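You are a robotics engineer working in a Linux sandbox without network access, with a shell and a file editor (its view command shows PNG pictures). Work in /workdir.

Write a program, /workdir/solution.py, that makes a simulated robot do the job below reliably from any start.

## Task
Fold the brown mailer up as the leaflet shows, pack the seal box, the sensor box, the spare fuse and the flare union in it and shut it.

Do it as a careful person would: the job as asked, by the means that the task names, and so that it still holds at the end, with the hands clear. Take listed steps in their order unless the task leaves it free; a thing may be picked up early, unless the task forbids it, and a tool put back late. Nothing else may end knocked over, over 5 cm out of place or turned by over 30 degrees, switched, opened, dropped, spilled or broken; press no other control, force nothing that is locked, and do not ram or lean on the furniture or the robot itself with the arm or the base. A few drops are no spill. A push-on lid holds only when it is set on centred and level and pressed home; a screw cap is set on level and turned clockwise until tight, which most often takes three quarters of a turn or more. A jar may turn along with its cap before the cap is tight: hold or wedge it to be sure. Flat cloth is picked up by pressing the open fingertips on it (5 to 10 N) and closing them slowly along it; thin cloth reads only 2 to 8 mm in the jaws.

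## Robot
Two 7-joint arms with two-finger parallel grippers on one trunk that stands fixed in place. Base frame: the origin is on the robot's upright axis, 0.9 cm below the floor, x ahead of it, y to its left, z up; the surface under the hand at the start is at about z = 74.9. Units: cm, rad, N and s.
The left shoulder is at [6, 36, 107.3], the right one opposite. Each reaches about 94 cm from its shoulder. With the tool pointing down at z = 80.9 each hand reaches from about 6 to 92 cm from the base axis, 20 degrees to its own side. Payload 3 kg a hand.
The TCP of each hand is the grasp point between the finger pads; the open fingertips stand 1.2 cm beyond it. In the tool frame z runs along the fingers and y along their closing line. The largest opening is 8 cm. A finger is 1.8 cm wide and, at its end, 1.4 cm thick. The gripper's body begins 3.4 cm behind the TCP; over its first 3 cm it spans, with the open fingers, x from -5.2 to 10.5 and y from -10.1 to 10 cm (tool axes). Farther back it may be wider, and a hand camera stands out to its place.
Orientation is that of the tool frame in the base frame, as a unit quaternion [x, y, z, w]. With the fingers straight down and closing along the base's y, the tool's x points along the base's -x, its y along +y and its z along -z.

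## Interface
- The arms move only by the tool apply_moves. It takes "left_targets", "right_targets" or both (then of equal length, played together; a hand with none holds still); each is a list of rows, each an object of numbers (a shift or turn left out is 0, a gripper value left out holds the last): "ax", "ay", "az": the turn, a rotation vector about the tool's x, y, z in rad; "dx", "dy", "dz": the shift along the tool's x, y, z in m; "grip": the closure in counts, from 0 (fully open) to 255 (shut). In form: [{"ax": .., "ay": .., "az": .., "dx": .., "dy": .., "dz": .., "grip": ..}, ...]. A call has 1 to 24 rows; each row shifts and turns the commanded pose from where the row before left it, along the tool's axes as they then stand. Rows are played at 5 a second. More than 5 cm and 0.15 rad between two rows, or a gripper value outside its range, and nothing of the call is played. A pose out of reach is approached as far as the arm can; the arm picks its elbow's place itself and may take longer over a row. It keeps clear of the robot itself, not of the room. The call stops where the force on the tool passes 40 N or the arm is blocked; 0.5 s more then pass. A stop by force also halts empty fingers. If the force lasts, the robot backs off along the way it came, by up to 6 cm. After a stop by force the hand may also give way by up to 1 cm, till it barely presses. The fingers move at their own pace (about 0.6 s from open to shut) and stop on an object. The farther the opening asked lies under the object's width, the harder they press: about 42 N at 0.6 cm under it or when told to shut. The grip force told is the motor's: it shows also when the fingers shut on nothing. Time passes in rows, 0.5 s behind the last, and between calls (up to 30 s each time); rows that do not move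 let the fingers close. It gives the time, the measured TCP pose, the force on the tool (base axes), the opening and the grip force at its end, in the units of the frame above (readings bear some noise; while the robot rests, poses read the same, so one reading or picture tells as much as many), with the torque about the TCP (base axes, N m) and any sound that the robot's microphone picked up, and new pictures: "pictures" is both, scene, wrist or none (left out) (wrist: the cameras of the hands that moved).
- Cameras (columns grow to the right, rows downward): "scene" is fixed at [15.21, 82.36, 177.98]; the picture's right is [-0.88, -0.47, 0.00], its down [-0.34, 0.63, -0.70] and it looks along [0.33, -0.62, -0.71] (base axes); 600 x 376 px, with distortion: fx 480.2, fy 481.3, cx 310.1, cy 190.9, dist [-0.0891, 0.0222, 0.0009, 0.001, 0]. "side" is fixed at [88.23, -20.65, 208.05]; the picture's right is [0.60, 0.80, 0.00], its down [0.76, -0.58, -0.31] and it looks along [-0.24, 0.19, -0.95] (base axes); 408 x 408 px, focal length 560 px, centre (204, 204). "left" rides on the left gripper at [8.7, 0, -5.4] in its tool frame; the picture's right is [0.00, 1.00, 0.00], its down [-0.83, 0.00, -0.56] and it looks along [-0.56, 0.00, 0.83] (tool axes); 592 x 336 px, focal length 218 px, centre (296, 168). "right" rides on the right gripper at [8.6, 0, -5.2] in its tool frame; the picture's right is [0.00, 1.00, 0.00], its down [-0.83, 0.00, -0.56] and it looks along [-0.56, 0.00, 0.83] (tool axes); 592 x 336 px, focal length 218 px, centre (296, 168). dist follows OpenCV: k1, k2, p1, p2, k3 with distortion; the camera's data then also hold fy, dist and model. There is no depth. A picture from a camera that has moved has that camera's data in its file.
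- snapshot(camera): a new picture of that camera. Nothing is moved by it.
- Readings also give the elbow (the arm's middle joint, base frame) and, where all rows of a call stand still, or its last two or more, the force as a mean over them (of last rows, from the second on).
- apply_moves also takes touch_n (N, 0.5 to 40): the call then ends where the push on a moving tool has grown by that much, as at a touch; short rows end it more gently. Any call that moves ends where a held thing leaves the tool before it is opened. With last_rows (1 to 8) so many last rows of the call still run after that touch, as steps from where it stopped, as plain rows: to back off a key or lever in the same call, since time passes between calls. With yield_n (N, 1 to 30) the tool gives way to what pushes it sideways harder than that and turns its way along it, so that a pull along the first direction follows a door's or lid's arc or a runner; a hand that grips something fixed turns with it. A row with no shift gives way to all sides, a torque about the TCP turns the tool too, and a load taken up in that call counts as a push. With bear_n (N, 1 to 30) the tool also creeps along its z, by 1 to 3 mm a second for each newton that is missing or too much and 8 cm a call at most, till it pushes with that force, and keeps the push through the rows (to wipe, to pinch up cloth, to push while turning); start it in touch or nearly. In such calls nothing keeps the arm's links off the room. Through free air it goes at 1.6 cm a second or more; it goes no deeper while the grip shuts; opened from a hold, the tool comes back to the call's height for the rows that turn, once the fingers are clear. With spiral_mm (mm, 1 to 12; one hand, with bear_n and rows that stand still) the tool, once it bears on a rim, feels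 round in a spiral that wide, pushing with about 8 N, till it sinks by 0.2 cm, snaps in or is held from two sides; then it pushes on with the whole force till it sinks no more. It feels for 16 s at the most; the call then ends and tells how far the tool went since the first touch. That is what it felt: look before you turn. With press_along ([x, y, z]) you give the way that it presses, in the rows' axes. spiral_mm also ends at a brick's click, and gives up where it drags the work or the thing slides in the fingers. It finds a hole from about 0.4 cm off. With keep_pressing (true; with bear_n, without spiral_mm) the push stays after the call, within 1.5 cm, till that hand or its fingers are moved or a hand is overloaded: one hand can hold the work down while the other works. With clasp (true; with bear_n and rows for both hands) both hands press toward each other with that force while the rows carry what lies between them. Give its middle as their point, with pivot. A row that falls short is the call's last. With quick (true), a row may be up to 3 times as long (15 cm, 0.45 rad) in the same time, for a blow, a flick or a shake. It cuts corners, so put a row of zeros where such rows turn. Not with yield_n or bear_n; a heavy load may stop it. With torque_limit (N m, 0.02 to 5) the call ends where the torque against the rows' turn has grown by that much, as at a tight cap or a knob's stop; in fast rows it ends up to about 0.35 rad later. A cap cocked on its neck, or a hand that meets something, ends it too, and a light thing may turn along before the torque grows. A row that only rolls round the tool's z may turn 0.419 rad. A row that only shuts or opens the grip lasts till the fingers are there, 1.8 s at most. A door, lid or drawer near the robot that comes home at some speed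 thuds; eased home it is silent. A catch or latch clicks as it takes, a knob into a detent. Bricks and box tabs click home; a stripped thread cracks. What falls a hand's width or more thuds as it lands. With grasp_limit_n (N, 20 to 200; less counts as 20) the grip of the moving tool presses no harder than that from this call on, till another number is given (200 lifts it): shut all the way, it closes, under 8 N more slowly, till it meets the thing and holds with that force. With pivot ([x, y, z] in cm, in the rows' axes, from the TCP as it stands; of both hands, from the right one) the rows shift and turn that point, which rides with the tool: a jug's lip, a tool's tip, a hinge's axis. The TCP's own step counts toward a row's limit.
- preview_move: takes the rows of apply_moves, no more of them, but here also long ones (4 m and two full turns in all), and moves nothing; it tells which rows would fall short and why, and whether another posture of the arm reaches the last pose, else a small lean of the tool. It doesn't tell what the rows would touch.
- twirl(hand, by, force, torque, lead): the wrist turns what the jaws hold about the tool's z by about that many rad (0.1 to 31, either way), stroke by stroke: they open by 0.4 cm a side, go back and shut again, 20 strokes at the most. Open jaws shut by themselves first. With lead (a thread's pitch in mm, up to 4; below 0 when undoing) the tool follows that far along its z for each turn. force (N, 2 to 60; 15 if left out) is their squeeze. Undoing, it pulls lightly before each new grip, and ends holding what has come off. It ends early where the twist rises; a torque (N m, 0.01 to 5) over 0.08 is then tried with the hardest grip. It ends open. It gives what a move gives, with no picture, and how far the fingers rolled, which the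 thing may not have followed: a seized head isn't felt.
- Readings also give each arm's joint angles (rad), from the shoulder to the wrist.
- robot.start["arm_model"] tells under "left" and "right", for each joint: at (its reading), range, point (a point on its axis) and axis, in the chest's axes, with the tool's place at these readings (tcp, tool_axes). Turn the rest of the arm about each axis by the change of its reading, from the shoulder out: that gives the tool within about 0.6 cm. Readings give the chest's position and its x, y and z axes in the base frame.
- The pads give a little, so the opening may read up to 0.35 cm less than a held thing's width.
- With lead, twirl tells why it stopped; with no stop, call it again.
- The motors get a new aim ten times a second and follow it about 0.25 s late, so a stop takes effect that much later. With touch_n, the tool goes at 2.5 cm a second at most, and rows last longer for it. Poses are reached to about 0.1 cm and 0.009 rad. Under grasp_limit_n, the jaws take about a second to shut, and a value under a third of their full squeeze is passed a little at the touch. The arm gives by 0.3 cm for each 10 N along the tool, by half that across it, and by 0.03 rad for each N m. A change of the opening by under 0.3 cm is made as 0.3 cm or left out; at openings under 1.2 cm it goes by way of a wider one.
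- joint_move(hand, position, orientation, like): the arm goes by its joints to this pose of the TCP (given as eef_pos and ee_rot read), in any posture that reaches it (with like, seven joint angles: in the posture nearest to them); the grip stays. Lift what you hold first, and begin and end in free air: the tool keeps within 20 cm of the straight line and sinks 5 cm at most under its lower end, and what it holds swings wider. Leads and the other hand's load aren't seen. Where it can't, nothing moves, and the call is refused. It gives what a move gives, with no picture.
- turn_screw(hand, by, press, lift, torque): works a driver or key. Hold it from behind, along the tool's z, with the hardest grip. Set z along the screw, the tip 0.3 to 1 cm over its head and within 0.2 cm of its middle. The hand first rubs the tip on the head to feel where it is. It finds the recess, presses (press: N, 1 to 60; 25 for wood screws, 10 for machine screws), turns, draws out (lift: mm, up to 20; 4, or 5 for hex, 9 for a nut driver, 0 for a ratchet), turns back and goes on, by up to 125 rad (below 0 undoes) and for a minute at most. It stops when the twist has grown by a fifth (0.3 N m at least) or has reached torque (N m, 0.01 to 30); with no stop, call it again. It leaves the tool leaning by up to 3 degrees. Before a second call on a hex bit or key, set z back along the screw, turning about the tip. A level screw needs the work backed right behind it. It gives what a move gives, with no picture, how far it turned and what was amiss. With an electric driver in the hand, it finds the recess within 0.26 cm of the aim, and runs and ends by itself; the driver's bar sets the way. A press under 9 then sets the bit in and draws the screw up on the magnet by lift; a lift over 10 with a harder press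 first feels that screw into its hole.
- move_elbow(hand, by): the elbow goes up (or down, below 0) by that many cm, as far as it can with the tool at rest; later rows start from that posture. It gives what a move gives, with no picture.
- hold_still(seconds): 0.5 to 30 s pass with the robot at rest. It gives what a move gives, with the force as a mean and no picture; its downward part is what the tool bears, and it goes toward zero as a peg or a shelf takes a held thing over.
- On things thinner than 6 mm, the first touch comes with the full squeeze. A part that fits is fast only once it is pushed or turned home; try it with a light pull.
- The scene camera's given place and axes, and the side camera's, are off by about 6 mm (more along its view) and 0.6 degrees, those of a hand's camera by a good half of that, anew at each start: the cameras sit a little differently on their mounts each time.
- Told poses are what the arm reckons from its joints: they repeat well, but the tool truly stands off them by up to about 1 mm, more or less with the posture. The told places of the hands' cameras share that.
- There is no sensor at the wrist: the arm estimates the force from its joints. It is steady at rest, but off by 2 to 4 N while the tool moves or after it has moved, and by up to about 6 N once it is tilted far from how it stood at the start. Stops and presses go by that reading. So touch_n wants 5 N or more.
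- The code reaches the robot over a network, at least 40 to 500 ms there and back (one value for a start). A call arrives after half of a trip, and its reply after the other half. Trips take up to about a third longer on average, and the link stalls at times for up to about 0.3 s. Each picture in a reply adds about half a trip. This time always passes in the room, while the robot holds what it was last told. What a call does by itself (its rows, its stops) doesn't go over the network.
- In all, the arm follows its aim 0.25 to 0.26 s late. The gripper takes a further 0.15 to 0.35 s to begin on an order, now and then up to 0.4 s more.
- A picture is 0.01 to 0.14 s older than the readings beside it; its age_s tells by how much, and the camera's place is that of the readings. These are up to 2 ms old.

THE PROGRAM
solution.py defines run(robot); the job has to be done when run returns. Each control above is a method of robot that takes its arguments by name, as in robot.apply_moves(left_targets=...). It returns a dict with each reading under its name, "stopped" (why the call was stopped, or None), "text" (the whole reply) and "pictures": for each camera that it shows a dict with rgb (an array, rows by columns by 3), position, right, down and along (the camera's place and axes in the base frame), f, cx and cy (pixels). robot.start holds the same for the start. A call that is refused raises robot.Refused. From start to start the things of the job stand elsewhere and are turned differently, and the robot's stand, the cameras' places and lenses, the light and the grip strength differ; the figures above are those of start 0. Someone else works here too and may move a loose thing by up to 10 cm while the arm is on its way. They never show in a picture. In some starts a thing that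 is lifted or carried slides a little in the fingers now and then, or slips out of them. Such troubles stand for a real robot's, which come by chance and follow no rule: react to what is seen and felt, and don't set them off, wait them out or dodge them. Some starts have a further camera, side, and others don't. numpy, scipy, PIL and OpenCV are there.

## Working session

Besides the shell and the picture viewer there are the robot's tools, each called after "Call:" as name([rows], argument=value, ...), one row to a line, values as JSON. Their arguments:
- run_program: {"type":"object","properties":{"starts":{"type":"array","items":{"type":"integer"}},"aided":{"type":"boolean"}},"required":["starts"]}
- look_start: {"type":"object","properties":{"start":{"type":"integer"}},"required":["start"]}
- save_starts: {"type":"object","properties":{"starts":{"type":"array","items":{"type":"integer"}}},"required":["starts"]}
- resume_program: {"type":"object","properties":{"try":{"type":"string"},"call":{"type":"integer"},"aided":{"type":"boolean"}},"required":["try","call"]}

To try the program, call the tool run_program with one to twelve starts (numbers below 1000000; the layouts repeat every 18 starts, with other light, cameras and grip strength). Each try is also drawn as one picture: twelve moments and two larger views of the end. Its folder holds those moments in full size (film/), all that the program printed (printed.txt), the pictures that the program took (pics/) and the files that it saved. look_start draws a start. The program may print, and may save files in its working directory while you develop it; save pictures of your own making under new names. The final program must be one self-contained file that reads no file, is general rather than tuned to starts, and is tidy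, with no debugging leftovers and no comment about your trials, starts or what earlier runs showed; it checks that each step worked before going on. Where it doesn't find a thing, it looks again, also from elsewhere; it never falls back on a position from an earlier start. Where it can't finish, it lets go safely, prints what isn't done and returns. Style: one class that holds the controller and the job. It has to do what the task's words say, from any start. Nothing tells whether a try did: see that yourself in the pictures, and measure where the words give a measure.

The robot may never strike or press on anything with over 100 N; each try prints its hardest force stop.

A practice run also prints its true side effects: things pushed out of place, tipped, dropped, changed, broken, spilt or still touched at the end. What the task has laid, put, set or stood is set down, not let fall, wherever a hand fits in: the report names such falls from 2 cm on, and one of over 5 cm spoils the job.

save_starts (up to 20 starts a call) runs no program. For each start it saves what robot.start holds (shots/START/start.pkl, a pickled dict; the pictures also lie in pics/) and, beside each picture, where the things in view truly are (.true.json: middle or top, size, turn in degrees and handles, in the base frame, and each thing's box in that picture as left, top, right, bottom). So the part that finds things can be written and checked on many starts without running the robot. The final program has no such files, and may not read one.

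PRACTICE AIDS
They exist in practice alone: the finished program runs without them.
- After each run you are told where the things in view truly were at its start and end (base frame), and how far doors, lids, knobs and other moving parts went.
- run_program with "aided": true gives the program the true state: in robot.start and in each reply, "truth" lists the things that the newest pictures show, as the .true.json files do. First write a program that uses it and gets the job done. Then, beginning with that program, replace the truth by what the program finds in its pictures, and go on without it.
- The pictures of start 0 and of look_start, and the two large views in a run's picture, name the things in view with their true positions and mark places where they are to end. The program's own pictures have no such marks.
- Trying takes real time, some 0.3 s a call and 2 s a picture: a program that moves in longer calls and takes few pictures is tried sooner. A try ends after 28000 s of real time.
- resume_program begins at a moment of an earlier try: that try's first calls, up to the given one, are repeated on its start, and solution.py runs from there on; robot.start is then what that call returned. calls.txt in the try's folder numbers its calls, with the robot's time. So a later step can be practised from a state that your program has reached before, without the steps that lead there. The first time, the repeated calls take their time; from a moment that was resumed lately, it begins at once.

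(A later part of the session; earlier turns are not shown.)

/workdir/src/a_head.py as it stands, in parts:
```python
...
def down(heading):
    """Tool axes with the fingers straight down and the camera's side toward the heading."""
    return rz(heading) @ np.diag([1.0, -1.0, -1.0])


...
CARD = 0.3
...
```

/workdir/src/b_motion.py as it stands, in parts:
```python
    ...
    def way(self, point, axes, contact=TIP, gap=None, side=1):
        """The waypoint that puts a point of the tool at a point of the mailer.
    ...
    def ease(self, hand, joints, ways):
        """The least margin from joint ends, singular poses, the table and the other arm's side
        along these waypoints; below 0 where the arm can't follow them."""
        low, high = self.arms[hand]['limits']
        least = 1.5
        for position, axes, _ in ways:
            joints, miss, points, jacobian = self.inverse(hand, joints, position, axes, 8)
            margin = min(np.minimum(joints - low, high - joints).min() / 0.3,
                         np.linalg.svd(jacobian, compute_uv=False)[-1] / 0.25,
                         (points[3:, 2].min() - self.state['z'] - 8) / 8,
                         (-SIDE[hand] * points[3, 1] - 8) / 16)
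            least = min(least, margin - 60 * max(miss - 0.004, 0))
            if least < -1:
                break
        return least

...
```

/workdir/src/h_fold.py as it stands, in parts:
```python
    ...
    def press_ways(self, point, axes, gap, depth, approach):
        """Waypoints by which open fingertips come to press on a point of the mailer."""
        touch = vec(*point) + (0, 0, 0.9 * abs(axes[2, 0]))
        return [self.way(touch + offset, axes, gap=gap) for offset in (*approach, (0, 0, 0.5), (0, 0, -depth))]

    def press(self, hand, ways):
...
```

```bash
cd /workdir && cat src/g_parts.py src/j_job.py dev/wrap.py dev/mock.py
```

```text
    # ---------------------------------------------------------------- handling the parts

    def bench(self):
        """Where the mailer stands, square to the robot, once its front and back walls are up."""
        return vec(max(55, self.table_origin[0] + 8.5), 0, self.state['z'])

    def edge_place(self, inward):
        """A point so far in from the table's front edge, about straight ahead of the robot."""
        return self.from_table(10 * np.tan(np.radians(self.table_yaw + 90)), inward)

    def work_zones(self):
        """Convex outlines of what the mailer and the hands have yet to sweep close over the table."""
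        zones = [self.bench() + cuboid((-8, 18), (-27, 27), (0,)),
                 self.bench() + cuboid((1, 3), (-37, 37), (0,))]
        if self.state['back'] < 60:
            circle = self.edge_place(TURNING_PLACE) + [rz(angle) @ (25.5, 0, 0) for angle in range(0, 360, 20)]
            edge = self.edge_place(7) + cuboid((-25, 25), (-7, 7), (0,)) @ rz(self.table_yaw).T
            zones.append(np.vstack([circle, edge, self.corners(self.state)]))
        return [cv2.convexHull(zone[:, :2].astype(np.float32)) for zone in zones]

    @staticmethod
    def distance_from(zones, point):
        return -max(cv2.pointPolygonTest(zone, (point[0], point[1]), True) for zone in zones)

    def parts_in_the_way(self):
        zones = self.work_zones()
        return [name for name in PARTS
                if name not in self.parts or self.distance_from(zones, self.parts[name]['at']) < 4.5]

    def parking_place(self, name, hand):
        """A free place on the hand's side of the table, outside the work zones."""
        zones, handy = self.work_zones(), vec(55, -38 * SIDE[hand], self.state['z'])
        others = [part['at'] for other, part in self.parts.items() if other != name]
        places = [self.from_table(along * SIDE[hand], inward)
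                  for along in range(20, 70, 2) for inward in range(7, 36, 2)]
        free = [place for place in places
                if self.table_margin(place) > 6 and self.distance_from(zones, place) > 6.5
                and all(np.linalg.norm(place - other) > 10.5 for other in others)]
        if not free:
            raise RuntimeError(f'there is no free place for the {name}')
        return min(free, key=lambda place: np.linalg.norm(place - handy)
                   + 0.3 * np.linalg.norm(place - self.parts[name]['at']))

    @staticmethod
    def grasp_way(place, heading, pitch, height, gap=None):
        """Fingertips at a height over a place, the tool leaning by pitch toward its heading."""
        axes = rz(heading) @ ry(pitch) @ down(0)
        return place + vec(0, 0, height) - axes @ TIP, axes, gap

    def plan_grasp(self, name):
        """The hand, heading and pitch with which a part is reached, the plainest first."""
        part, plans = self.parts[name], []
        near = 'left' if part['at'][1] > 0 else 'right'
        facing = 180 + wrap(part['yaw'], 180)
        for skew, pitch, hand, flip in itertools.product(
                (0, 22, -22), (GRASP_PITCH, 22, -15, -35), (near, OTHER[near]), (0, 180)):
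            if part['at'][1] * SIDE[hand] > 8:
                continue
            heading = facing + flip + skew
            ease, _ = self.best_posture(hand, self.approach_ways(part['at'], heading, pitch))
            plans.append((ease, hand, heading, pitch))
            if ease > 0.35:
                break
        if max(plans)[0] < 0:
            raise RuntimeError(f'the {name} is out of reach')
        return max(plans)[1:]

    def approach_ways(self, place, heading, pitch):
        position, axes, _ = self.grasp_way(place, heading, pitch, 0.5)
        return [(position - 11 * axes[:, 2], axes, 8), (position, axes, None)]

    def room_for_fingers(self, name, heading):
        """The place along a part and the opening that keep the fingers off the other parts."""
        part, options = self.parts[name], []
        for shift, spare in itertools.product((0, 1.3, -1.3), (2.6, 1.2)):
            place = part['at'] + rz(part['yaw']) @ (shift, 0, 0)
            gap = min(part['width'] + spare + 0.05 * abs(wrap(heading - part['yaw'], 180)), 8)
            fingers = place + cuboid((-1.2, 1.2), (-gap / 2 - 1.5, gap / 2 + 1.5), (0,)) @ rz(heading).T
            room = [(abs((fingers - other['at']) @ rz(other['yaw']))[:, :2]
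                     - (max(other['length'], 6.2) / 2, other['width'] / 2)).max(axis=1).min()
                    for other in self.parts.values() if other is not part]
            options.append((min([0.5, *room]), place, gap))
        return max(options, key=lambda option: option[0])[1:]

    def pick(self, name, hand, heading, pitch, onward):
        """Take a close look at a part, grip it across its width and lift it off the table."""
        before = self.parts.pop(name)
        approach = self.approach_ways(before['at'], heading, pitch)
        self.prepare(hand, approach + onward)
        self.go(hand, approach[0])
        self.note_parts(self.look(hand))
        part = self.parts.get(name)
        if (part is None or np.linalg.norm(part['at'] - before['at']) > 3
                or abs(wrap(part['yaw'] - before['yaw'], 180)) > 25):
            self.go(hand, self.lifted(hand, 12))
            raise RuntimeError(f'the {name} is not where it was')
        heading += wrap(part['yaw'] - before['yaw'], 180)
        place, gap = self.room_for_fingers(name, heading)
        height = self.grip_height(name, pitch)
        self.go(hand, self.grasp_way(place, heading, pitch, 3.4, gap), step=2.5)
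        if not self.go(hand, self.grasp_way(place, heading, pitch, height), step=0.5, touch_n=12):
            raise RuntimeError(f'the fingers met something beside the {name}')
        self.grip(hand, 0, rows=3, grasp_limit_n=20)
        self.go(hand, self.lifted(hand, 3.2), step=1, loaded=True)
        self.check_held(name, hand)

    @staticmethod
    def grip_height(name, pitch):
        return PACKING[name][1] if pitch == GRASP_PITCH else 0.8

    def check_held(self, name, hand):
        if not 1.0 < self.gap(hand) < PARTS[name]['size'][1] + 1.8:
            raise RuntimeError(f'the {name} is not in the fingers')

    def park(self, name):
        """Move a part out of the way, to lie so that it is easily taken again."""
        hand, heading, pitch = self.plan_grasp(name)
        place = self.parking_place(name, hand)
        facing = 180 if pitch > 0 else heading
        height = self.grip_height(name, pitch)
        over, laid = (self.grasp_way(place, facing, pitch, height + up) for up in (3.2, 0.05))
        self.pick(name, hand, heading, pitch, [over, laid])
        del self.parts[name]
        self.go(hand, over, step=3, loaded=True)
        self.check_held(name, hand)
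        self.go(hand, laid, step=0.6, loaded=True)
        self.grip(hand, self.gap(hand) + 1.5)
        self.go(hand, over, self.approach_ways(place, facing, pitch)[0], step=2.5)
        self.note_parts(self.look(hand))

    def clear_a_part(self):
        name = self.parts_in_the_way()[0]
        for unseen in PARTS:
            if unseen not in self.parts:
                self.search_part(unseen)
        self.withdraw(*HANDS)
        if name in self.parts_in_the_way():
            self.park(name)

    def free_span(self):
        """The range of the mailer's x between what is packed at its left and at its right."""
        low, high = -7.2, 7.2
        for name, (left, right) in self.packed.items():
            if PACKING[name][0] > 0:
                high = min(high, left - 0.25)
            else:
                low = max(low, right + 0.25)
        return low, high

    def packing_ways(self, name, hand, width):
        """Waypoints beside the box, over a part's place in it and down there.

        Toward an end of the box the hand rolls inward, so that its body dips between the walls.
        The last part is held high, since the fingers have to stay over its neighbours.
        """
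        end, height = PACKING[name]
        low, high = self.free_span()
        middle = {-1: low + width / 2, 0: (low + high) / 2, 1: high - width / 2}[end]
        roll = ry(-15 * end)
        lower_edge = vec(middle - end * width / 2, 0.4, CARD + 0.05 if end else 2.45 - height)
        tips = lower_edge + roll @ (end * width / 2, 0, height)
        level = rx(GRASP_PITCH) @ down(-90)
        return [self.way((19 * SIDE[hand], -2, 8.6), level),
                self.way((*tips[:2], 8.6), roll @ level), self.way(tips, roll @ level)]

    def pack(self, name):
        """Lay a part in the box, its length from front to back."""
        if name not in self.parts:
            self.look_into_box('right')
        if name in self.packed:
            return
        if name not in self.parts:
            self.search_part(name)
        self.withdraw(*HANDS)
        hand, heading, pitch = self.plan_grasp(name)
        if pitch != GRASP_PITCH or abs(wrap(heading - self.parts[name]['yaw'], 180)) > 1:
            self.park(name)
            return
        self.pick(name, hand, heading, pitch, self.packing_ways(name, hand, self.parts[name]['width']))
        del self.parts[name]
        beside, over, laid = self.packing_ways(name, hand, self.gap(hand) + 0.2)
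        self.go(hand, beside, over, step=3, loaded=True)
        self.check_held(name, hand)
        self.go(hand, (laid[0] + vec(0, 0, 2), None, None), step=1.5, loaded=True)
        self.go(hand, laid, step=0.5, touch_n=12)
        self.grip(hand, self.gap(hand) + 0.8, rows=3)
        self.go(hand, (self.aim[hand][0] - 2.5 * laid[1][:, 2], None, None), step=1)
        self.go(hand, self.lifted(hand, 7))
        self.look_into_box(hand)

    def look_into_box(self, hand):
        """Note which parts lie on the floor of the box, and how far each reaches left and right."""
        self.go(hand, self.way((0, -0.5, 15), down(-90), gap=8))
        views, self.packed = self.look(hand), {}
        for name in PARTS:
            part = self.spot_part(name, views)
            if part and self.is_in_box(part['at']):
                size = vec(part['length'], max(part['width'], 2.2), 0) / 2
                xs = self.in_mailer(part['at'] + cuboid(*zip(-size, size)) @ rz(part['yaw']).T)[:, 0]
                self.packed[name] = xs.min(), xs.max()
                self.parts.pop(name, None)

    def is_in_box(self, point):
        return (abs(self.in_mailer(point))[:2] < (9, 5.5)).all()

    # ---------------------------------------------------------------- the job

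    def confirm(self, *hands):
        """Just before touching the mailer, see that it has not been moved meanwhile."""

    def back_off(self):
        """Let go of everything and draw the hands out along their fingers."""
        for hand in sorted(HANDS, key=lambda hand: hand in self.exits):
            position, axes = self.aim[hand]
            out = position - 5 * axes[:, 2]
            ways = self.exits.pop(hand, None) or [
                (None, None, min(self.gap(hand) + 1.5, 8)), (out, None, None),
                (vec(*out[:2], self.state['z'] + 26), None, None)]
            for way in ways if position[2] < self.state['z'] + 26 else []:
                try:
                    self.go(hand, way, step=2)
                except (RuntimeError, self.robot.Refused) as error:
                    print(f'While backing off the {hand} hand: {error}')

    def until(self, goal, is_done, action, creases=(), tries=3):
        """Look and act in turn until the goal is seen to be met."""
        for left in range(tries, -1, -1):
            try:
                if self.calibrated:
                    self.note_parts(self.inspect(*creases))
                if is_done():
                    return
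                if left:
                    action()
            except (RuntimeError, self.robot.Refused) as error:
                print(f'While trying to {goal}: {error}')
                self.back_off()
        raise RuntimeError(f'could not {goal}')

    def bend(self, crease, least, action, *others):
        self.until(f'fold the {crease} crease', lambda: self.state[crease] > least, action, (crease, *others))

    def fold_box(self):
        self.until('find the mailer', lambda: self.calibrated, self.survey)
        self.until('clear the table', lambda: not self.parts_in_the_way(), self.clear_a_part, tries=10)
        self.until('bring the blank to the edge', self.is_at_edge, self.drag_toward_edge, tries=9)
        self.bend('back', 14, self.crease_back, 'base')
        self.bend('front', 82, self.raise_front, 'base', 'left front ear', 'right front ear')
        self.bend('back', 80, self.raise_back, 'lid', 'left back ear', 'right back ear')
        for hand in ('right', 'left'):
            self.bend(f'{hand} back ear', 55, lambda: self.fold_back_ear(hand), 'back')
            self.bend(f'{hand} front ear', 55, lambda: self.fold_front_ear(hand))
            self.until(f'lock the {hand} side', lambda: hand in self.locked, lambda: self.roll_side(hand),
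                       (f'{hand} wall',))

    def pack_box(self):
        self.until('open the lid wide', lambda: self.lid_lean() < -8, self.open_lid, ('lid',))
        self.release(*HANDS)
        for name in PACKING:
            self.until(f'pack the {name}', lambda: name in self.packed, lambda: self.pack(name), tries=6)

    def shut_box(self):
        for hand in HANDS:
            self.bend(f'{hand} wing', 80, lambda: self.fold_wing(hand), 'lid')
        self.release(*HANDS)
        self.bend('tuck', 38, self.fold_tuck, 'lid')
        self.bend('lid', 84, self.shut_lid)

    def run(self):
        stages = {'folding the mailer': self.fold_box, 'packing it': self.pack_box, 'shutting it': self.shut_box}
        for number, stage in enumerate(stages.values()):
            try:
                stage()
            except RuntimeError as error:
                self.back_off()
                print(f'Stopped: {error}. Not done: {", ".join(list(stages)[number:])}.')
                return
        print('The mailer is folded, packed and shut.')


def run(robot):
    MailerJob(robot).run()


# ======== development wrapper (not part of the final program)
import pickle, time, copy, traceback, base64
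np.set_printoptions(precision=2, suppress=True, linewidth=200)
TN={'front':'front wall','back':'back wall','lid':'lid','tuck':'tuck flap'}
for _h in HANDS: TN.update({f'{_h} {a}':f'{_h} {b}' for a,b in (('front ear','front ear'),('back ear','back ear'),('wing','lid wing'),('wall','outer wall'),('top','wall top'),('liner','inner wall'))})
KEEP=('aim','state','tints','calibrated','table_origin','table_yaw','table_outline','parts','packed','locked','exits')
class Spy:
    def __init__(s,robot):
        s.r=robot; s.start=robot.start; s.Refused=robot.Refused; s.n=0; s.truth={}; s.calls=[]; s.t=0; s.fresh=set(); s.note(robot.start)
    def note(s,rep):
        s.t=rep.get('time',s.t)
        for t in rep.get('truth') or []: s.truth[t['name']]=t; s.fresh.add(t['name'])
    def __getattr__(s,name):
        def call(**kw):
            s.n+=1
            if name!='snapshot': s.fresh=set()
            rep=getattr(s.r,name)(**kw); s.note(rep)
            s.calls.append((s.n,name,{k:v for k,v in rep.items() if k not in ('pictures','truth','text','arm_model')},[l for l in rep['text'].splitlines() if l.startswith(('heard','stopped in')) or 'out of reach' in l],copy.deepcopy(s.job.aim),list(s.job.stack)))
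            return rep
        return call
class Dev(MailerJob):
    def __init__(s,robot):
        s.lines=[]; s.stack=[]; s.looks=[]; s.marks={}; s.steps=0; s.skip=0
        super().__init__(Spy(robot)); s.robot.job=s
    def say(s,*a): s.lines.append(f'{s.robot.n} t{s.robot.t:.0f} '+' '.join(str(x) for x in a))
    def make_view(s,hand,p):
        s.looks.append(dict(n=s.robot.n,hand=hand,pos=list(p['position']),reading={k:v for k,v in s.reading.items() if k.startswith(HANDS)},truth={k:s.robot.truth[k] for k in s.robot.fresh},stack=list(s.stack),**{k:copy.deepcopy(getattr(s,k)) for k in KEEP}))
        return super().make_view(hand,p)
    def locate(s,views,creases=()):
        fit=super().locate(views,creases); s.report(f'fit {fit:.2f}'); return fit
    def report(s,tag):
        T=s.robot.truth; st=s.state; m=T.get('brown mailer'); ab=lambda n:''.join(w[0] for w in TN.get(n,'B').split())
        e=f"err {st['x']-m['centre'][0]:.2f} {st['y']-m['centre'][1]:.2f} {st['z']+.15-m['centre'][2]:.2f} {wrap(st['yaw']-m['yaw']):.1f} tilt {m['tilt']}" if m else ''
        tr=lambda n:T['brown mailer '+TN[n]]['now'] if 'brown mailer '+TN.get(n,'') in s.robot.fresh else None
        s.say(tag,f"({st['x']:.1f},{st['y']:.1f},{st['yaw']:.1f})",e,*[f"{ab(n)}={st[n]:.0f}"+('' if tr(n) is None else f"/{tr(n):.0f}") for n in PANELS if (abs(st[n])>2.5 or abs(tr(n) or 0)>2.5) and not (s.is_locked(n) and abs((tr(n) or 90)-90)<4)])
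    def survey(s):
        super().survey(); s.report(f"survey scale {s.state['scale']:.4f} edge {s.table_origin[0]:.1f} {s.table_yaw:.1f}")
    def until(s,goal,*a,**k):
        s.steps+=1
        if s.steps<s.skip: return
        if s.steps>LAST: raise SystemExit
        s.marks[s.steps]=(s.robot.n,s.robot.t,{k:copy.deepcopy(getattr(s,k)) for k in KEEP}); s.say('== step',s.steps,goal)
        return super().until(goal,*a,**k)
    def release(s,*h):
        if s.steps>=s.skip: super().release(*h)
    def back_off(s):
        s.say('!!',traceback.format_exc().strip().splitlines()[-1][:200],[f'{f.name}:{f.lineno}' for f in traceback.extract_tb(__import__('sys').exc_info()[2]) if f.name not in ('inner','go','move','until')])
        if DEBUG_LOOK: s.look(*HANDS); s.report('at failure')
        super().back_off()
def _trace(name):
    f=getattr(Dev,name)
    def inner(s,*a,**k):
        s.stack.append(name); n0=len(s.robot.calls)
        try: return f(s,*a,**k)
        finally:
            s.stack.pop(); C=[c for c in s.robot.calls[n0:] if 'left_wrist_force' in c[2]]
            s.say(' ',name,*[x if isinstance(x,str) else round(float(x)) for x in a if isinstance(x,(str,int,float))],'Fmax',*[round(max([np.linalg.norm(c[2][h+'_wrist_force']) for c in C],default=0)) for h in HANDS],*[l[:110] for c in C for l in c[3] if c[5][-1]==name],
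                  *({'pick':[s.gap(h) for h in HANDS],'look_into_box':[(n[:4],np.round(v,1).tolist(),*([s.in_mailer(vec(*s.robot.truth[n]['centre'])).round(1).tolist(),s.robot.truth[n]['yaw'],s.robot.truth[n]['tilt']] if n in s.robot.truth else [])) for n,v in s.packed.items()]}.get(name,[])))
    setattr(Dev,name,inner)
for _n in 'feel_table search_part pick park pack look_into_box drag_toward_edge hold_front crease_back raise_front raise_back fold_back_ear fold_front_ear right_back_wall roll_side lock_side open_lid fold_wing fold_tuck shut_lid'.split(): _trace(_n)
def run(robot):
    j=Dev(robot); t0=time.time(); c0=time.process_time()
    if RESUME:
        j.skip,n,d=pickle.loads(base64.b64decode(RESUME)); j.__dict__.update(d); j.robot.n=n
    try: j.run()
    except SystemExit: pass
    except Exception: print(traceback.format_exc())
    finally:
        j.say('real',round(time.time()-t0),'cpu',round(time.process_time()-c0))
        open('log.txt','w').write('\n'.join(j.lines)+'\n'); pickle.dump(dict(calls=j.robot.calls,looks=j.looks,marks=j.marks),open('log.pkl','wb'))
import glob,pickle,sys,inspect,time
exec(''.join(open(f).read() for f in sorted(glob.glob('/workdir/src/*.py'))))
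from lay import truth
np.set_printoptions(precision=2,suppress=True,linewidth=200)
class Fake:
    class Refused(Exception): pass
    def __init__(s,i): s.start=pickle.load(open(f'/workdir/shots/{i}/start.pkl','rb')); s.rep=dict(s.start); s.t=0
    def set(s,h):
        p,R=s.j.aim[h]; s.rep[h+'_eef_pos']=p+(0,0,.3); s.rep[h+'_ee_rot']=Rotation.from_matrix(R).as_quat(); s.rep.update(text='click click',stopped=None); return dict(s.rep)
    def apply_moves(s,**k):
        for h in HANDS:
            q=vec(*s.rep[h+'_joint angles']); p,R=s.cmd[h]
            for r in k.get(h+'_targets',[]):
                d=vec(r['dx'],r['dy'],r['dz']); a=vec(r['ax'],r['ay'],r['az']); assert np.linalg.norm(d)<.05 and np.linalg.norm(a)<.15
                p=p+R@d*100; R=R@rot(a); q,m,_,_=s.j.inverse(h,q,p,R,8)
                if m>.02: s.miss.add((h[0],caller()))
            s.cmd[h]=p,R; s.rep[h+'_joint angles']=q; rep=s.set(h); assert np.allclose(p,s.j.aim[h][0],atol=.01)
        s.t+=.2*max(len(k.get(h+'_targets',[])) for h in HANDS)+.8
        return rep
    def joint_move(s,hand,like,**k): s.rep[hand+'_joint angles']=like; s.t+=2; return s.set(hand)
    def hold_still(s,seconds): s.t+=seconds; return s.rep
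def caller(): return [f.function for f in inspect.stack(0) if f.function not in ('caller','apply_moves','move','go','grip','prepare','withdraw')][0]
class M(MailerJob):
    def survey(s):
        T=truth(s.i); m=T['brown mailer']; s.state.update(x=m['centre'][0],y=m['centre'][1],z=m['foot_top_z'][0],yaw=m['yaw']); s.calibrated=True
        for r in pickle.load(open(f'../runs/035_start{s.i}/log.pkl','rb')):
            for t in r.get('truth') or []: T[t['name']]=t
        e,s.table_yaw,u0,u1=TAB[s.i]; s.table_origin=vec(e,0,0); s.table_outline=cv2.convexHull(np.float32([s.from_table(u,v)[:2] for u in (u0,u1) for v in (0,70)]))
        s.parts={n:dict(at=vec(*T[n]['centre'][:2],s.state['z']),yaw=T[n]['yaw'],length=T[n]['size'][0],width=T[n]['size'][1]) for n in PARTS}; s.real=dict(s.parts)
    def inspect(s,*c): s.withdraw(*[h for h in HANDS if h not in s.exits]); return []
    def look(s,*h): return []
    def confirm(s,*h): pass
    def note_parts(s,v): s.parts.update({n:dict(p) for n,p in s.real.items() if n not in s.packed})
    def gap(s,h): return 1.05
    def parking_place(s,n,h):
        p=super().parking_place(n,h); s.next=p; return p
    def plan_grasp(s,n):
        r=super().plan_grasp(n); print(f" [{n[:4]} {s.parts[n]['at'][0]:.0f},{s.parts[n]['at'][1]:.0f} {r[0][0]} {r[1]:.0f} p{r[2]}]",end=''); return r
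    def park(s,n):
        super().park(n); s.real[n]=dict(s.real[n],at=s.next,yaw=0)
    def look_into_box(s,h):
        for n in PARTS:
            if n not in s.parts: s.packed[n]={'fl':(5,7.2),'se':(-7.2,-3) if n[2]=='a' else (1,4.7),'sp':(-2,0)}[n[:2]]
    def drag_toward_edge(s):
        yaw=s.state['yaw']; turn=wrap(s.table_yaw-yaw); super().drag_toward_edge(); yaw+=np.clip(turn,-60,60)
        p=s.edge_place(TURNING_PLACE if abs(turn)>25 else 12)-rz(yaw)@BLANK_MIDDLE; s.state.update(x=p[0],y=p[1],yaw=yaw)
    def prepare(s,h,w):
        s.withdraw(h); e,q=s.best_posture(h,w)
        if e<LIM: print(f' {caller()}({h[0]}) {e:.2f}/q{q[2]:.1f}',end='')
        super().prepare(h,w)
TAB={0:(30.9,-97,-63,66),1:(34.2,-90,-66,63),2:(36.2,-89,-71,58),4:(39.9,-101,-62,67),5:(49.1,-99,-61,69),6:(40.3,-87,-79,50),8:(42.1,-103.7,-55,74),9:(40.6,-96,-74,55),10:(39,-99.8,-70,60),13:(36.6,-85,-72,57),16:(39.4,-78.6,-84,44),17:(42.3,-80.5,-82,48)}
LIM=float(sys.argv[1])
for i in map(int,sys.argv[2:]) if sys.argv[2:] else TAB:
    f=Fake(i); j=M(f); j.i=i; f.j=j; f.cmd=dict(j.aim); f.miss=set(); print(i,end=':'); t0=time.time(); j.run(); print('   miss',f.miss,'sim',round(f.t),'cpu',round(time.time()-t0))
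```

```bash
cd /workdir && cat src/h_fold.py
```

```text
    # ---------------------------------------------------------------- placing the flat blank

    def drag_spots(self, goal, goal_yaw):
        """For each hand, the spot of the blank and the tool axes that suit a drag to this pose."""
        ends = [(self.from_mailer(BLANK_MIDDLE), self.state['yaw']), (goal, goal_yaw)]

        def heading(pair):
            return np.degrees(np.arctan2(pair[1][1] - pair[0][1], pair[1][0] - pair[0][0]))

        def cost(pair):
            total = (max(abs(wrap(heading(pair) + yaw + 90)) for _, yaw in ends) / 8
                     + np.linalg.norm(np.mean(pair, axis=0) - BLANK_MIDDLE) / 3
                     - np.linalg.norm(pair[1] - pair[0]) / 8)
            for (middle, yaw), (hand, spot) in itertools.product(ends, zip(HANDS, pair)):
                place = middle + rz(yaw) @ (spot - BLANK_MIDDLE)
                reach = np.linalg.norm((place - self.arms[hand]['points'][1])[:2])
                total += 5 * max(0, 4 - self.on_table(place)[1], reach - 76)
            return total

        best = min((pair for pair in itertools.permutations(DRAG_SPOTS, 2)
                    if np.linalg.norm(pair[1] - pair[0]) > 23), key=cost)
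        return {'left': (best[0], down(heading(best) + 180)), 'right': (best[1], down(heading(best)))}

    def is_at_edge(self):
        """Whether the blank lies square to the table with its front wall over the edge."""
        along, inward, _ = self.on_table(self.from_mailer(TCP)) - self.on_table(self.edge_place(7))
        return abs(wrap(self.table_yaw - self.state['yaw'])) < 3.5 and abs(inward) < 0.7 and abs(along) < 3

    def drag_toward_edge(self):
        """Slide the blank under two lightly pressed hands; big turns are made well on the table."""
        start, yaw = self.from_mailer(BLANK_MIDDLE), self.state['yaw']
        turn = wrap(self.table_yaw - yaw)
        turning = abs(turn) > 25
        goal = self.edge_place(TURNING_PLACE if turning else 7 + BLANK_MIDDLE[1])
        goal, turn = start + DRAG_GAIN * (goal - start), DRAG_GAIN * np.clip(turn, -60, 60)
        spots = self.drag_spots(goal, yaw + turn)

        def tips(shares, height):
            plans = {hand: [] for hand in HANDS}
            for share, (hand, (spot, axes)) in itertools.product(shares, spots.items()):
                middle = start + (goal - start) * min(1, share * (3 if turning else 1))
                turned = rz(yaw + turn * share)
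                plans[hand].append((middle + turned @ (spot - BLANK_MIDDLE + (0, 0, height + TIP[2])),
                                    turned @ axes, 0.5))
            return plans

        slide = tips(np.linspace(0, 1, 10), CARD - 0.42)
        for hand in HANDS:
            self.prepare(hand, slide[hand])
        self.move(tips([0], 6))
        self.confirm(*HANDS)
        self.move(tips([0], 0.7), step=2)
        self.move(tips([0], CARD - 0.42), step=0.2)
        self.move(slide, step=1.5)
        self.move(tips([1], 6))

    # ---------------------------------------------------------------- holding the mailer

    def press_ways(self, point, axes, gap, depth, approach):
        """Waypoints by which open fingertips come to press on a point of the mailer."""
        touch = vec(*point) + (0, 0, 0.9 * abs(axes[2, 0]))
        return [self.way(touch + offset, axes, gap=gap) for offset in (*approach, (0, 0, 0.5), (0, 0, -depth))]

    def press(self, hand, ways):
        self.prepare(hand, ways)
        self.go(hand, *ways[:-2])
        self.confirm(hand)
        self.exits[hand] = ways[-2::-1]
        self.go(hand, ways[-2], step=2.5)
        self.go(hand, ways[-1], step=0.3)
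        if self.pose(hand)[0][2] - ways[-1][0][2] < 0.15:
            raise RuntimeError('the holding hand does not feel the mailer')

    def pinch_ways(self, hand, offset):
        """Waypoints from the hand's side to a pinch on the front wall, offset toward that side."""
        return [self.way(point, ry(15) @ down(0), TCP, 3.5, SIDE[hand]) for point in
                ((20, -9, 14), (offset, -9, 11), (offset, -5.8, 9), (offset, -WALL_Y, 4.9))]

    def hold_front(self, hand, offset, place, yaw):
        """Pinch the front wall, slide the mailer to this pose if need be and keep it down there."""
        if hand in self.exits:
            return
        ways, before = self.pinch_ways(hand, offset), dict(self.state)
        far = np.linalg.norm(place - self.from_mailer(TCP)) > 1.5 or abs(wrap(yaw - before['yaw'])) > 4
        if far:
            self.state.update(x=place[0], y=place[1], yaw=yaw)
        there, after, self.state = self.pinch_ways(hand, offset), self.state, before
        self.prepare(hand, ways + there[::-1])
        self.go(hand, *ways[:2])
        self.confirm(hand, OTHER[hand])
        self.go(hand, *ways[2:], step=2)
        self.grip(hand, 0, grasp_limit_n=200)
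        position, axes, _ = there[-1]
        if far:
            self.go(hand, self.lifted(hand, 0.3), (position + vec(0, 0, 0.3), axes, None), step=2, turn=0.08)
        self.go(hand, (position - vec(0, 0, 0.3), axes, None), step=0.3)
        self.state, self.exits[hand] = after, [(None, None, 3.5)] + there[-2::-1]
        self.inspect()
        if np.linalg.norm((self.in_mailer(position) - (offset * SIDE[hand], -WALL_Y, 4.9)) * (0.5, 1, 0)) > 0.7:
            raise RuntimeError('the front wall slipped in the fingers')

    def release(self, *hands):
        for hand in hands:
            if hand in self.exits:
                ways = self.exits.pop(hand)
                self.go(hand, ways[0], step=1)
                self.go(hand, *ways[1:], step=3)

    # ---------------------------------------------------------------- front and back wall

    def front_push(self, x, y, z):
        return self.way((x, y, z), rx(30) @ down(-90), TIP_FAR, 0.5)

    def front_arc(self, x, hinge_y, angles, radii):
        """Fingertips swinging up about a crease, starting from the front."""
        cos, sin = cos_sin(vec(*angles))
        return [self.front_push(x, y, z) for y, z in zip(hinge_y - radii * cos, CARD / 2 + radii * sin)]

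    def reach_under(self, x, onward):
        """Bring the right fingertips under the front wall where it overhangs the table."""
        ways = [self.front_push(x, y, z) for y, z in ((-13.5, 10), (-12.6, 3), (-12.6, -2), (-10.5, -2))]
        self.prepare('right', ways + onward)
        self.go('right', *ways[:3], step=3)
        self.go('right', ways[3], step=1)

    def crease_back(self):
        """Hold the lid down and swing the rest up, which leaves the lid clear of the table."""
        up, back = np.arange(-4, 70, 4), np.arange(64, 23, -4)
        swing = self.front_arc(7, WALL_Y, up, 16.2 - up / 100)
        self.press('left', self.press_ways((-6.5, 14.7, CARD), ry(-15) @ down(180), 8, 0.6,
                                           [(-4, 2, 17), (0, 0, 5)]))
        self.reach_under(7, swing)
        self.go('right', *swing, step=1.5)
        self.wait(5)
        self.go('right', *self.front_arc(7, WALL_Y, back, 16.2 - back / 100),
                *self.front_arc(7, WALL_Y, (22, 50), vec(20, 21)), step=2)
        self.state.update(back=25, base=25)
        self.release('left')

    def raise_front(self):
        """Fold the front wall far over and hold it there, so that it springs back to upright."""
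        angles = np.r_[-15:148:9]
        swing = self.front_arc(3.2, -WALL_Y, angles, np.interp(angles, (0, 60), (4.9, 4.6)))
        self.state['base'] = 0
        self.press('left', self.press_ways((-2, 3.3, CARD), down(90), 8, 0.95, [(0, 0, 16), (0, 0, 8)]))
        self.reach_under(3.2, swing)
        self.go('right', *swing, step=1)
        self.go('right', *self.front_arc(3.2, -WALL_Y, (152, 157, 162), 4.6), step=0.12)
        self.wait(CREASE_TIME)
        self.go('right', *self.front_arc(3.2, -WALL_Y, range(135, 59, -15), 4.5),
                *self.front_arc(3.2, -WALL_Y, (70, 80), vec(12, 19)))
        self.state.update({'front': 92, 'left front ear': -35, 'right front ear': -35})
        self.withdraw('right')
        self.release('left')

    def raise_back(self):
        """Turn the lid toward the right arm, sweep it over by its edge and press the back crease."""
        edge = self.table_origin[0]
        place = vec(min(edge + 12, max(53, edge + 4)), 2, self.state['z'])
        if np.linalg.norm(place - self.from_mailer(TCP)) > 2 or abs(wrap(self.state['yaw'] + 125)) > 5:
            self.hold_front('left', 3, place, -125)
            self.release('left')
            self.inspect('base', 'back')

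        def arc(angles, radius, lean=-15):
            return [self.way((2, WALL_Y + radius * cos, CARD / 2 + radius * sin), rx(lean) @ down(-90),
                             TIP_NEAR, 8) for cos, sin in map(cos_sin, angles)]

        start = self.state['back'] + 0.7 * self.state['lid']
        come = arc([start + 18], 28) + arc([start - 6], 24.5)
        sweep = arc([start - 5], 20.6) + arc(np.linspace(start, 143, 24), 20.2)
        slide = arc([143], 16, -25) + arc([141], 8, -25) + arc([139], 5.2, -25)
        leave = (arc([138], 5.2, -25) + arc([138, *np.linspace(130, 75, 8)], 20.3, -25)
                 + arc([75], 26, -25))
        self.state['base'] = 0
        self.press('left', self.press_ways((-18.5, 0, CARD), ry(-18) @ down(180), 6.5, 0.9,
                                           [(-3, 0, 14), (0, 0, 7)]))
        self.prepare('right', come + sweep + slide + leave)
        self.go('right', *come)
        self.go('right', sweep[0], step=1)
        self.go('right', *sweep[1:], step=2)
        self.go('right', *slide, step=1)
        self.go('right', *arc((147, 153, 158), 5.2, -25), step=0.12)
        self.wait(CREASE_TIME)
        self.go('right', *leave, step=2)
        self.state.update({'back': 90, 'lid': 5, 'left back ear': -26, 'right back ear': -26})
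        self.release('left')

    # ---------------------------------------------------------------- ears and side walls

    def hold_for(self, hand):
        """The other hand holds the mailer on the bench while this one works on its side."""
        self.release(hand)
        self.withdraw(hand)
        self.hold_front(OTHER[hand], 6.6, self.bench(), -90)

    def fold_back_ear(self, hand):
        """Stroke the ear round with the outside of a finger, the hand turning under the wing."""
        def finger(angle, away=TCP):
            heading = np.interp(angle, (-40, 0, 20, 45, 90), (20, 0, -40, -75, -100))
            stand_off = CARD / 2 + np.abs(cos_sin(angle + heading)) @ (0.75, 0.9)
            point = vec(9.48, 5.72, 3.4) + rz(-angle) @ (4.3, stand_off, 0) + away
            return self.way(point, rz(heading) @ ry(33) @ down(0), (0, 4.7, 1.2), 8, SIDE[hand])

        self.hold_for(hand)
        start = np.clip(self.state[f'{hand} back ear'] - 12, -55, -38)
        come = [finger(start, (9, 0, 8)), finger(start, (4, 0, 0)), finger(start)]
        stroke = [finger(angle) for angle in (*range(-30, 151, 10), 156)]
        leave = [finger(angle) for angle in range(140, 69, -14)] + [finger(70, (1, -1, 5)), finger(70, (8, -3, 7))]
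        self.prepare(hand, come + stroke + leave)
        self.go(hand, come[0])
        self.go(hand, *come[1:], step=2.5)
        self.go(hand, *stroke, step=1, turn=0.1)
        self.wait(CREASE_TIME)
        self.go(hand, *leave)
        self.state[f'{hand} back ear'] = 90

    def fold_front_ear(self, hand):
        def finger(angle, radius=4.0, height=2.6):
            stand_off = CARD / 2 + np.abs(cos_sin(angle)) @ (0.9, 0.7)
            point = vec(9.48, -5.77, height) + rz(angle) @ (radius, -stand_off, 0)
            return self.way(point, rx(10) @ down(-90), (0, 4.7, 1.2), 8, SIDE[hand])

        self.hold_for(hand)
        start = np.clip(self.state[f'{hand} front ear'] - 20, -75, -55)
        come = [finger(start, 4.5, 9), finger(start)]
        stroke = [finger(angle) for angle in range(-42, 139, 10)]
        leave = [finger(angle) for angle in range(126, 69, -14)] + [finger(70, height=9)]
        self.prepare(hand, come + stroke + leave)
        self.go(hand, *come, step=3)
        self.go(hand, *stroke, step=1)
        self.wait(CREASE_TIME)
        self.go(hand, *leave)
        self.state[f'{hand} front ear'] = 90

    def right_back_wall(self, hand):
        """Push the lid forward from behind until the back wall stays upright."""
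        ways = [self.way(point, down(-90), TIP_NEAR, 8, SIDE[hand]) for point in
                ((18, 0, 26), (8, 15, 26), (8, 15, 19.5), (8, 3, 19.5), (8, 10, 19.5), (8, 10, 26))]
        self.prepare(hand, ways)
        self.go(hand, *ways[:3])
        self.go(hand, ways[3], step=1.5)
        self.go(hand, *ways[4:], step=1.5)

    def roll_side(self, hand):
        """Lift a side flap, stand it against the ears and roll its liner over into the box."""
        self.hold_for(hand)
        if not self.locked:
            self.right_back_wall(hand)
        side, holder, gap = SIDE[hand], OTHER[hand], 4.6
        held, held_axes = self.aim[holder]
        pivot = self.from_mailer((-22.2 * side, 0, 0))

        def tilted(angle):
            tilt = rot(rz(self.state['yaw']) @ (0, -np.radians(angle) * side, 0))
            return pivot + tilt @ (held + vec(0, 0, min(angle, 0.3)) - pivot), tilt @ held_axes, None

        def under(angle, radius):
            (cos, sin), late = cos_sin(angle), np.clip(angle / 35 - 1, 0, 1)
            return self.way((10.65 + radius * cos, -1, radius * sin + 0.35 * late - 0.2),
                            rx(10 * late) @ ry(25 - 25 * late) @ down(-90 * late),
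                            (0, gap / 2 + 0.7, 1.2), gap, side)

        come = [under(20, 20), under(8, 14.5), under(11, 11.2)]
        stand = [under(angle, np.interp(angle, (25, 90), (11, 10.6))) for angle in range(30, 96, 5)]
        roll = [self.way((x, -1, z), rx(10) @ down(-90), (0, gap / 2, 1.2), gap, side) for x, z in
                ((9.2, 10.5), (7.6, 9.8), (6.4, 8.6), (5.7, 7.4), (5.5, 6.3), (5.5, 2.4))]
        self.prepare(hand, come + stand + roll)
        self.go(hand, come[0])
        self.move({hand: [come[1]], holder: [tilted(6)]}, step=1.5)
        self.go(hand, come[2], step=1)
        self.move({hand: [under(15, 11.1), under(20, 11), under(25, 11)],
                   holder: [tilted(4), tilted(2), tilted(0)]}, step=0.5)
        self.go(hand, *stand, step=1.5)
        self.go(hand, *roll, step=0.5)
        self.lock_side(hand)

    def lock_side(self, hand):
        """Squeeze liner and wall together and press on their top until the tabs click home."""
        def jaws(x, height, gap=None):
            return self.way((x, -1, height), rx(10) @ down(-90), TIP, gap, SIDE[hand])

        self.clicks = 0
        self.go(hand, jaws(8.4, 2.4, 3.4), STAY, jaws(9.3, 2.4, 2.8), STAY, step=0.3, grasp_limit_n=200)
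        for _ in range(8):
            self.go(hand, jaws(9.4, 2.15), *[(None, None, 0)] * 6)
            if self.gap(hand) < 1.1:
                break
            self.grip(hand, self.gap(hand) + 0.7)
        for height in (1.6, 1.2, 1.0):
            self.go(hand, jaws(9.45, height), *[STAY] * 3, step=0.2)
            if self.clicks >= 2:
                break
        self.grip(hand, 1.25, rows=3)
        self.go(hand, jaws(9.5, 1.25), *[STAY] * 10, step=0.2)
        self.go(hand, jaws(9.5, 2.4), step=0.5)
        self.grip(hand, 4)
        self.go(hand, jaws(9.5, 10), jaws(20, 14))
        self.state.update({f'{hand} {panel}': 90 for panel in ('wall', 'top', 'liner')})
        if self.clicks >= 2:
            self.state.update({'front': 90, 'back': 90, f'{hand} front ear': 90, f'{hand} back ear': 90})
            self.locked.add(hand)

    # ---------------------------------------------------------------- the lid

    def lid_lean(self):
        """How far the lid is past upright, toward shut."""
        return self.state['back'] + self.state['lid'] - 90

    def open_lid(self):
        """Bend the lid back, so that it stays clear of a hand in the box."""
        def finger(lean, radius=13.5):
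            return self.way(LID_HINGE + rx(lean) @ (-5, -CARD / 2, radius), rx(10) @ down(-90), TIP_FAR, 0.5)

        self.hold_for('left')
        come = [finger(20, 20), finger(20)]
        stroke = [finger(lean) for lean in range(10, -51, -10)]
        self.prepare('left', come + stroke)
        self.go('left', *come)
        self.go('left', *stroke, *[STAY] * 15, *stroke[:1:-1], finger(-5, 20), step=2)
        self.state['lid'] = -18

    def fold_wing(self, hand):
        """Stroke a wing forward from behind and squeeze it flat on the lid."""
        side, gap = SIDE[hand], 4.5
        self.release(hand)
        self.withdraw(hand)
        self.hold_front(OTHER[hand], 1.3, self.bench(), -90)
        lean = rx(self.lid_lean())

        def finger(x, y, z=4.65):
            return self.way(LID_HINGE + lean @ (x, y, z), lean @ ry(65) @ down(0), (-0.9, gap / 2, 1.2), gap, side)

        come = [finger(20, 2.9, 12), finger(16, 2.9), finger(13.1, 2.9)]
        stroke = [finger(x, y) for x, y in ((13.1, 1.3), (12.5, -0.7), (11.1, -2.3), (8.8, -3.0), (6, -2.6))]
        leave = [finger(8.8, -3.0), finger(14, -3.0), finger(20, -3.0, 12)]
        self.prepare(hand, come + stroke + leave)
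        self.go(hand, *come, step=3)
        self.go(hand, *stroke, step=0.5)
        self.grip(hand, 0, rows=8, grasp_limit_n=200)
        self.grip(hand, gap)
        self.go(hand, *leave, step=2)
        self.state[f'{hand} wing'] = 95

    def brace(self):
        """The left hand holds the box down by the top of its left wall."""
        if 'left' not in self.exits:
            self.press('left', self.press_ways((-10.25, 0, 5.5), ry(-37) @ down(180), 7, 0.77,
                                               [(-8, 0, 10), (0, 0, 2)]))
            self.inspect('lid')

    def fold_tuck(self):
        """Pinch the tuck and turn it forward while the lid gives way backward."""
        def jaws(lean, turn, gap=None, off=0):
            point = LID_HINGE + rx(lean) @ (2, 0, LID_LENGTH) + rx(turn) @ (0, 0, 3 + off)
            return self.way(point, rx(turn) @ down(0), TCP, gap)

        self.brace()
        start = vec(self.lid_lean(), self.lid_lean() + self.state['tuck'])
        come = [self.way((20, 4, 27), down(0), gap=7), jaws(*start, 7, 6), jaws(*start, 7)]
        turn = [jaws(*pose) for pose in np.linspace(start, (-32, 64), 13)]
        relax = [jaws(*pose) for pose in np.linspace((-32, 64), (-16, 38), 6)]
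        self.prepare('right', come + turn + relax)
        self.go('right', *come, step=3)
        self.grip('right', 0)
        self.go('right', *turn, turn=0.07)
        self.wait(8)
        self.go('right', *relax, turn=0.07)
        self.grip('right', 5)
        self.go('right', jaws(-16, 38, off=6), self.way((12, 4, 27), down(0)))
        self.state.update(lid=-15, tuck=53)

    def shut_lid(self):
        """Straddle lid and tuck: one finger leads the lid over, bends the tuck in behind the
        front wall, and the other presses the lid home."""
        gap = 6.3

        def on_tuck(lean, bend, tilt):
            point = LID_HINGE + rx(lean) @ (0, 0, LID_LENGTH) + rx(lean + bend) @ (0, CARD / 2, 3.4)
            return self.way(point, rx(-tilt) @ down(0), (0, gap / 2, 1.2), gap)

        def on_lid(lean, tilt=0):
            return self.way(LID_HINGE + rx(lean) @ (0, CARD / 2, 7.3), rx(-tilt) @ down(0), (0, -gap / 2, 1.2), gap)

        self.brace()
        start = int(min(self.lid_lean(), 40)) - 20
        come = [self.way((12, 6, 27), down(0), gap=gap), self.way((0, 9, 24), down(0), (0, gap / 2, 1.2)),
                on_tuck(start, 55, 0)]
        lead = [on_tuck(lean, np.interp(lean, (-25, 15), (58, 72)), np.interp(lean, (10, 45), (0, 9)))
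                for lean in np.linspace(start + 5, 45, 15)]
        bend = [on_tuck(*pose) for pose in np.linspace((45, 72, 9), (47, 108, 16), 6)]
        enter = [on_tuck(lean, 108, 63 - lean) for lean in (52, 57, 62, 66, 69)]
        home = [on_lid(69, -3)] + [on_lid(lean) for lean in (74, 79, 84, 88, 91, 94)]
        self.prepare('right', come + lead + bend + enter + home)
        self.go('right', *come, step=3)
        for ways in (lead, bend, enter, home):
            self.go('right', *ways, step=0.6)
        self.wait(5)
        self.go('right', on_lid(85), self.way((0, -3, 16), down(0)))
        self.state.update({'lid': 90, 'tuck': 90, 'left wing': 90, 'right wing': 90})
        self.release('left')
```

```bash
cd /workdir && python - <<'E'
import re
def sub(f,a,b):
    s=open(f).read(); assert s.count(a)==1,(f,a,s.count(a)); open(f,'w').write(s.replace(a,b))
sub('src/h_fold.py',"""        self.press('left', self.press_ways((-2, 3.3, CARD), down(90), 8, 0.95, [(0, 0, 16), (0, 0, 8)]))
""","""        self.press('left', [self.way((-14, 3, 24), down(170))]
                   + self.press_ways((-2, 3.3, CARD), down(90), 8, 0.95, [(0, 0, 16), (0, 0, 8)]))
""")
sub('src/b_motion.py',"""                         (points[3:, 2].min() - self.state['z'] - 8) / 8,
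""","""                         (points[3, 2] - self.state['z'] - 12) / 10,
""")
E
cat > dev/ed.py <<'E'
def sub(f,a,b):
    f='/workdir/'+f; s=open(f).read(); assert s.count(a)==1,(f,a,s.count(a)); open(f,'w').write(s.replace(a,b))
E
cd dev && time python mock.py 0.5 2>&1 | cut -c1-900
```

```text
0: [seal 60,18 l 208 p8] [sens 57,30 l 182 p8] [flar 61,-23 r 119 p8] reach_under(r) 0.42/q0.9 reach_under(r) 0.20/q0.9 hold_front(l) 0.19/q2.0 fold_back_ear(r) 0.45/q1.6 fold_back_ear(l) 0.45/q1.6 [flar 49,-39 r 180 p8] [seal 51,42 l 180 p8] [sens 65,36 l 180 p8] [spar 64,-35 r 116 p8]The mailer is folded, packed and shut.
   miss set() sim 776 cpu 8
1: [sens 46,24 l 123 p8] [flar 63,-26 r 202 p8] [spar 40,-20 r 122 p8] reach_under(r) 0.24/q0.9 reach_under(r) 0.03/q0.1 hold_front(l) 0.24/q2.0 fold_back_ear(r) 0.40/q1.6 fold_back_ear(l) 0.36/q1.6 [flar 49,-36 r 180 p8] [seal 50,42 l 110 p8] [sens 61,44 l 180 p8] [spar 57,-44 r 180 p8]The mailer is folded, packed and shut.
   miss set() sim 775 cpu 8
2: [flar 43,-23 r 126 p8] [spar 65,-21 r 207 p8] reach_under(r) 0.16/q0.9 reach_under(r) 0.04/q0.1 hold_front(l) 0.41/q2.0 fold_back_ear(r) 0.45/q1.6 fold_back_ear(l) 0.45/q1.6 [flar 50,-40 r 180 p8] [seal 47,39 l 97 p8] [sens 66,50 l 159 p8] [spar 60,-44 r 180 p8]The mailer is folded, packed and shut.
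   miss set() sim 818 cpu 9
4: [seal 52,22 l 259 p8] [sens 73,31 l 154 p8] [flar 54,-32 r 133 p8] reach_under(r) -0.01/q0.9 reach_under(r) -0.02/q0.9 fold_back_ear(r) 0.45/q1.6 fold_back_ear(l) 0.45/q1.6 [flar 53,-43 r 180 p8] [seal 56,44 l 180 p8] [sens 65,38 l 180 p8] [spar 40,-35 r 253 p8]The mailer is folded, packed and shut.
   miss set() sim 795 cpu 9
5: [seal 80,16 l 252 p8] [sens 60,16 l 144 p8] [spar 55,-35 r 96 p8] reach_under(r) -0.01/q1.1 reach_under(r) -0.03/q1.1 fold_back_ear(r) 0.39/q1.5 fold_back_ear(l) 0.39/q1.5 [flar 71,-36 r 214 p8] [seal 65,42 l 180 p8] [sens 74,35 l 180 p8] [spar 52,-39 r 180 p8]The mailer is folded, packed and shut.
   miss set() sim 796 cpu 8
6: [flar 77,-14 r 153 p8] [spar 55,-6 r 241 p8] reach_under(r) -0.10/q0.1 reach_under(r) -0.32/q0.1 fold_back_ear(r) 0.43/q1.6 fold_back_ear(l) 0.43/q1.6 [flar 49,-38 r 180 p8] [seal 58,52 l 110 p8] [sens 47,37 l 268 p8] [spar 63,-41 r 180 p8]The mailer is folded, packed and shut.
   miss set() sim 783 cpu 8
8: [seal 56,21 l 187 p8] [sens 83,2 r 414 p-35] pick(r) 0.41/q-0.7 [flar 62,-38 r 167 p8] reach_under(r) 0.00/q1.8 reach_under(r) 0.06/q1.8 fold_back_ear(r) 0.45/q1.7 fold_back_ear(l) 0.44/q1.6 [flar 55,-53 r 180 p8] [seal 62,43 l 180 p8] [sens 49,-43 r 180 p8] [spar 65,-47 r 228 p8]The mailer is folded, packed and shut.
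   miss set() sim 784 cpu 9
9: [flar 49,-13 r 124 p8] [spar 47,-29 r 242 p8] reach_under(r) -3.30/q1.0 reach_under(r) -0.05/q1.0 fold_back_ear(r) 0.42/q1.7 fold_back_ear(l) 0.41/q1.6 [flar 50,-39 r 180 p8] [seal 66,47 l 251 p8] [sens 84,34 l 133 p8] [spar 59,-44 r 180 p8]The mailer is folded, packed and shut.
   miss {('r', 'reach_under')} sim 802 cpu 8
10: [flar 57,-35 r 232 p8] [spar 47,-17 r 142 p8] reach_under(r) -0.04/q1.0 reach_under(r) -0.06/q0.9 fold_back_ear(r) 0.41/q1.6 fold_back_ear(l) 0.41/q1.6 [flar 50,-38 r 180 p8] [seal 79,24 l 228 p8] [sens 70,34 l 230 p8] [spar 59,-44 r 180 p8]The mailer is folded, packed and shut.
   miss set() sim 795 cpu 8
13: [seal 58,36 l 253 p8] [flar 63,-12 r 158 p8] [spar 44,-10 r 155 p8] reach_under(r) 0.12/q0.9 reach_under(r) -0.04/q0.1 hold_front(l) 0.34/q2.0 fold_back_ear(r) 0.41/q1.6 fold_back_ear(l) 0.41/q1.6 [flar 49,-37 r 180 p8] [seal 56,44 l 180 p8] [sens 39,39 l 120 p8] [spar 58,-44 r 180 p8]The mailer is folded, packed and shut.
   miss set() sim 837 cpu 9
16: [flar 69,-10 r 175 p8] [spar 79,-9 r 109 p8]While trying to clear the table: there is no free place for the spare fuse
 [spar 79,-9 r 109 p8]While trying to clear the table: there is no free place for the spare fuse
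 [spar 79,-9 r 109 p8]While trying to clear the table: there is no free place for the spare fuse
 [spar 79,-9 r 109 p8]While trying to clear the table: there is no free place for the spare fuse
 [spar 79,-9 r 109 p8]While trying to clear the table: there is no free place for the spare fuse
 [spar 79,-9 r 109 p8]While trying to clear the table: there is no free place for the spare fuse
 [spar 79,-9 r 109 p8]While trying to clear the table: there is no free place for the spare fuse
 [spar 79,-9 r 109 p8]While trying to clear the table: there is no free place for the spare fuse
 [spar 79,-9 r 109 p8]While trying to clear the table: there is no free place for the spare fuse
Stopped: could not clear the table. Not done: folding the mailer, packing it, shutting it.
   miss set() sim 22 cpu 1
17: [seal 55,41 l 95 p8] [flar 81,2 l 183 p22] [spar 57,-11 r 165 p8] reach_under(r) 0.29/q1.9 fold_back_ear(r) 0.43/q1.7 fold_back_ear(l) 0.42/q1.6 [flar 57,51 l 180 p8] [seal 50,42 l 180 p8] [sens 63,42 l 213 p8] [spar 65,-35 r 180 p8]The mailer is folded, packed and shut.
   miss set() sim 802 cpu 8
real	1m35.033s
user	1m34.985s
sys	0m0.058s
```

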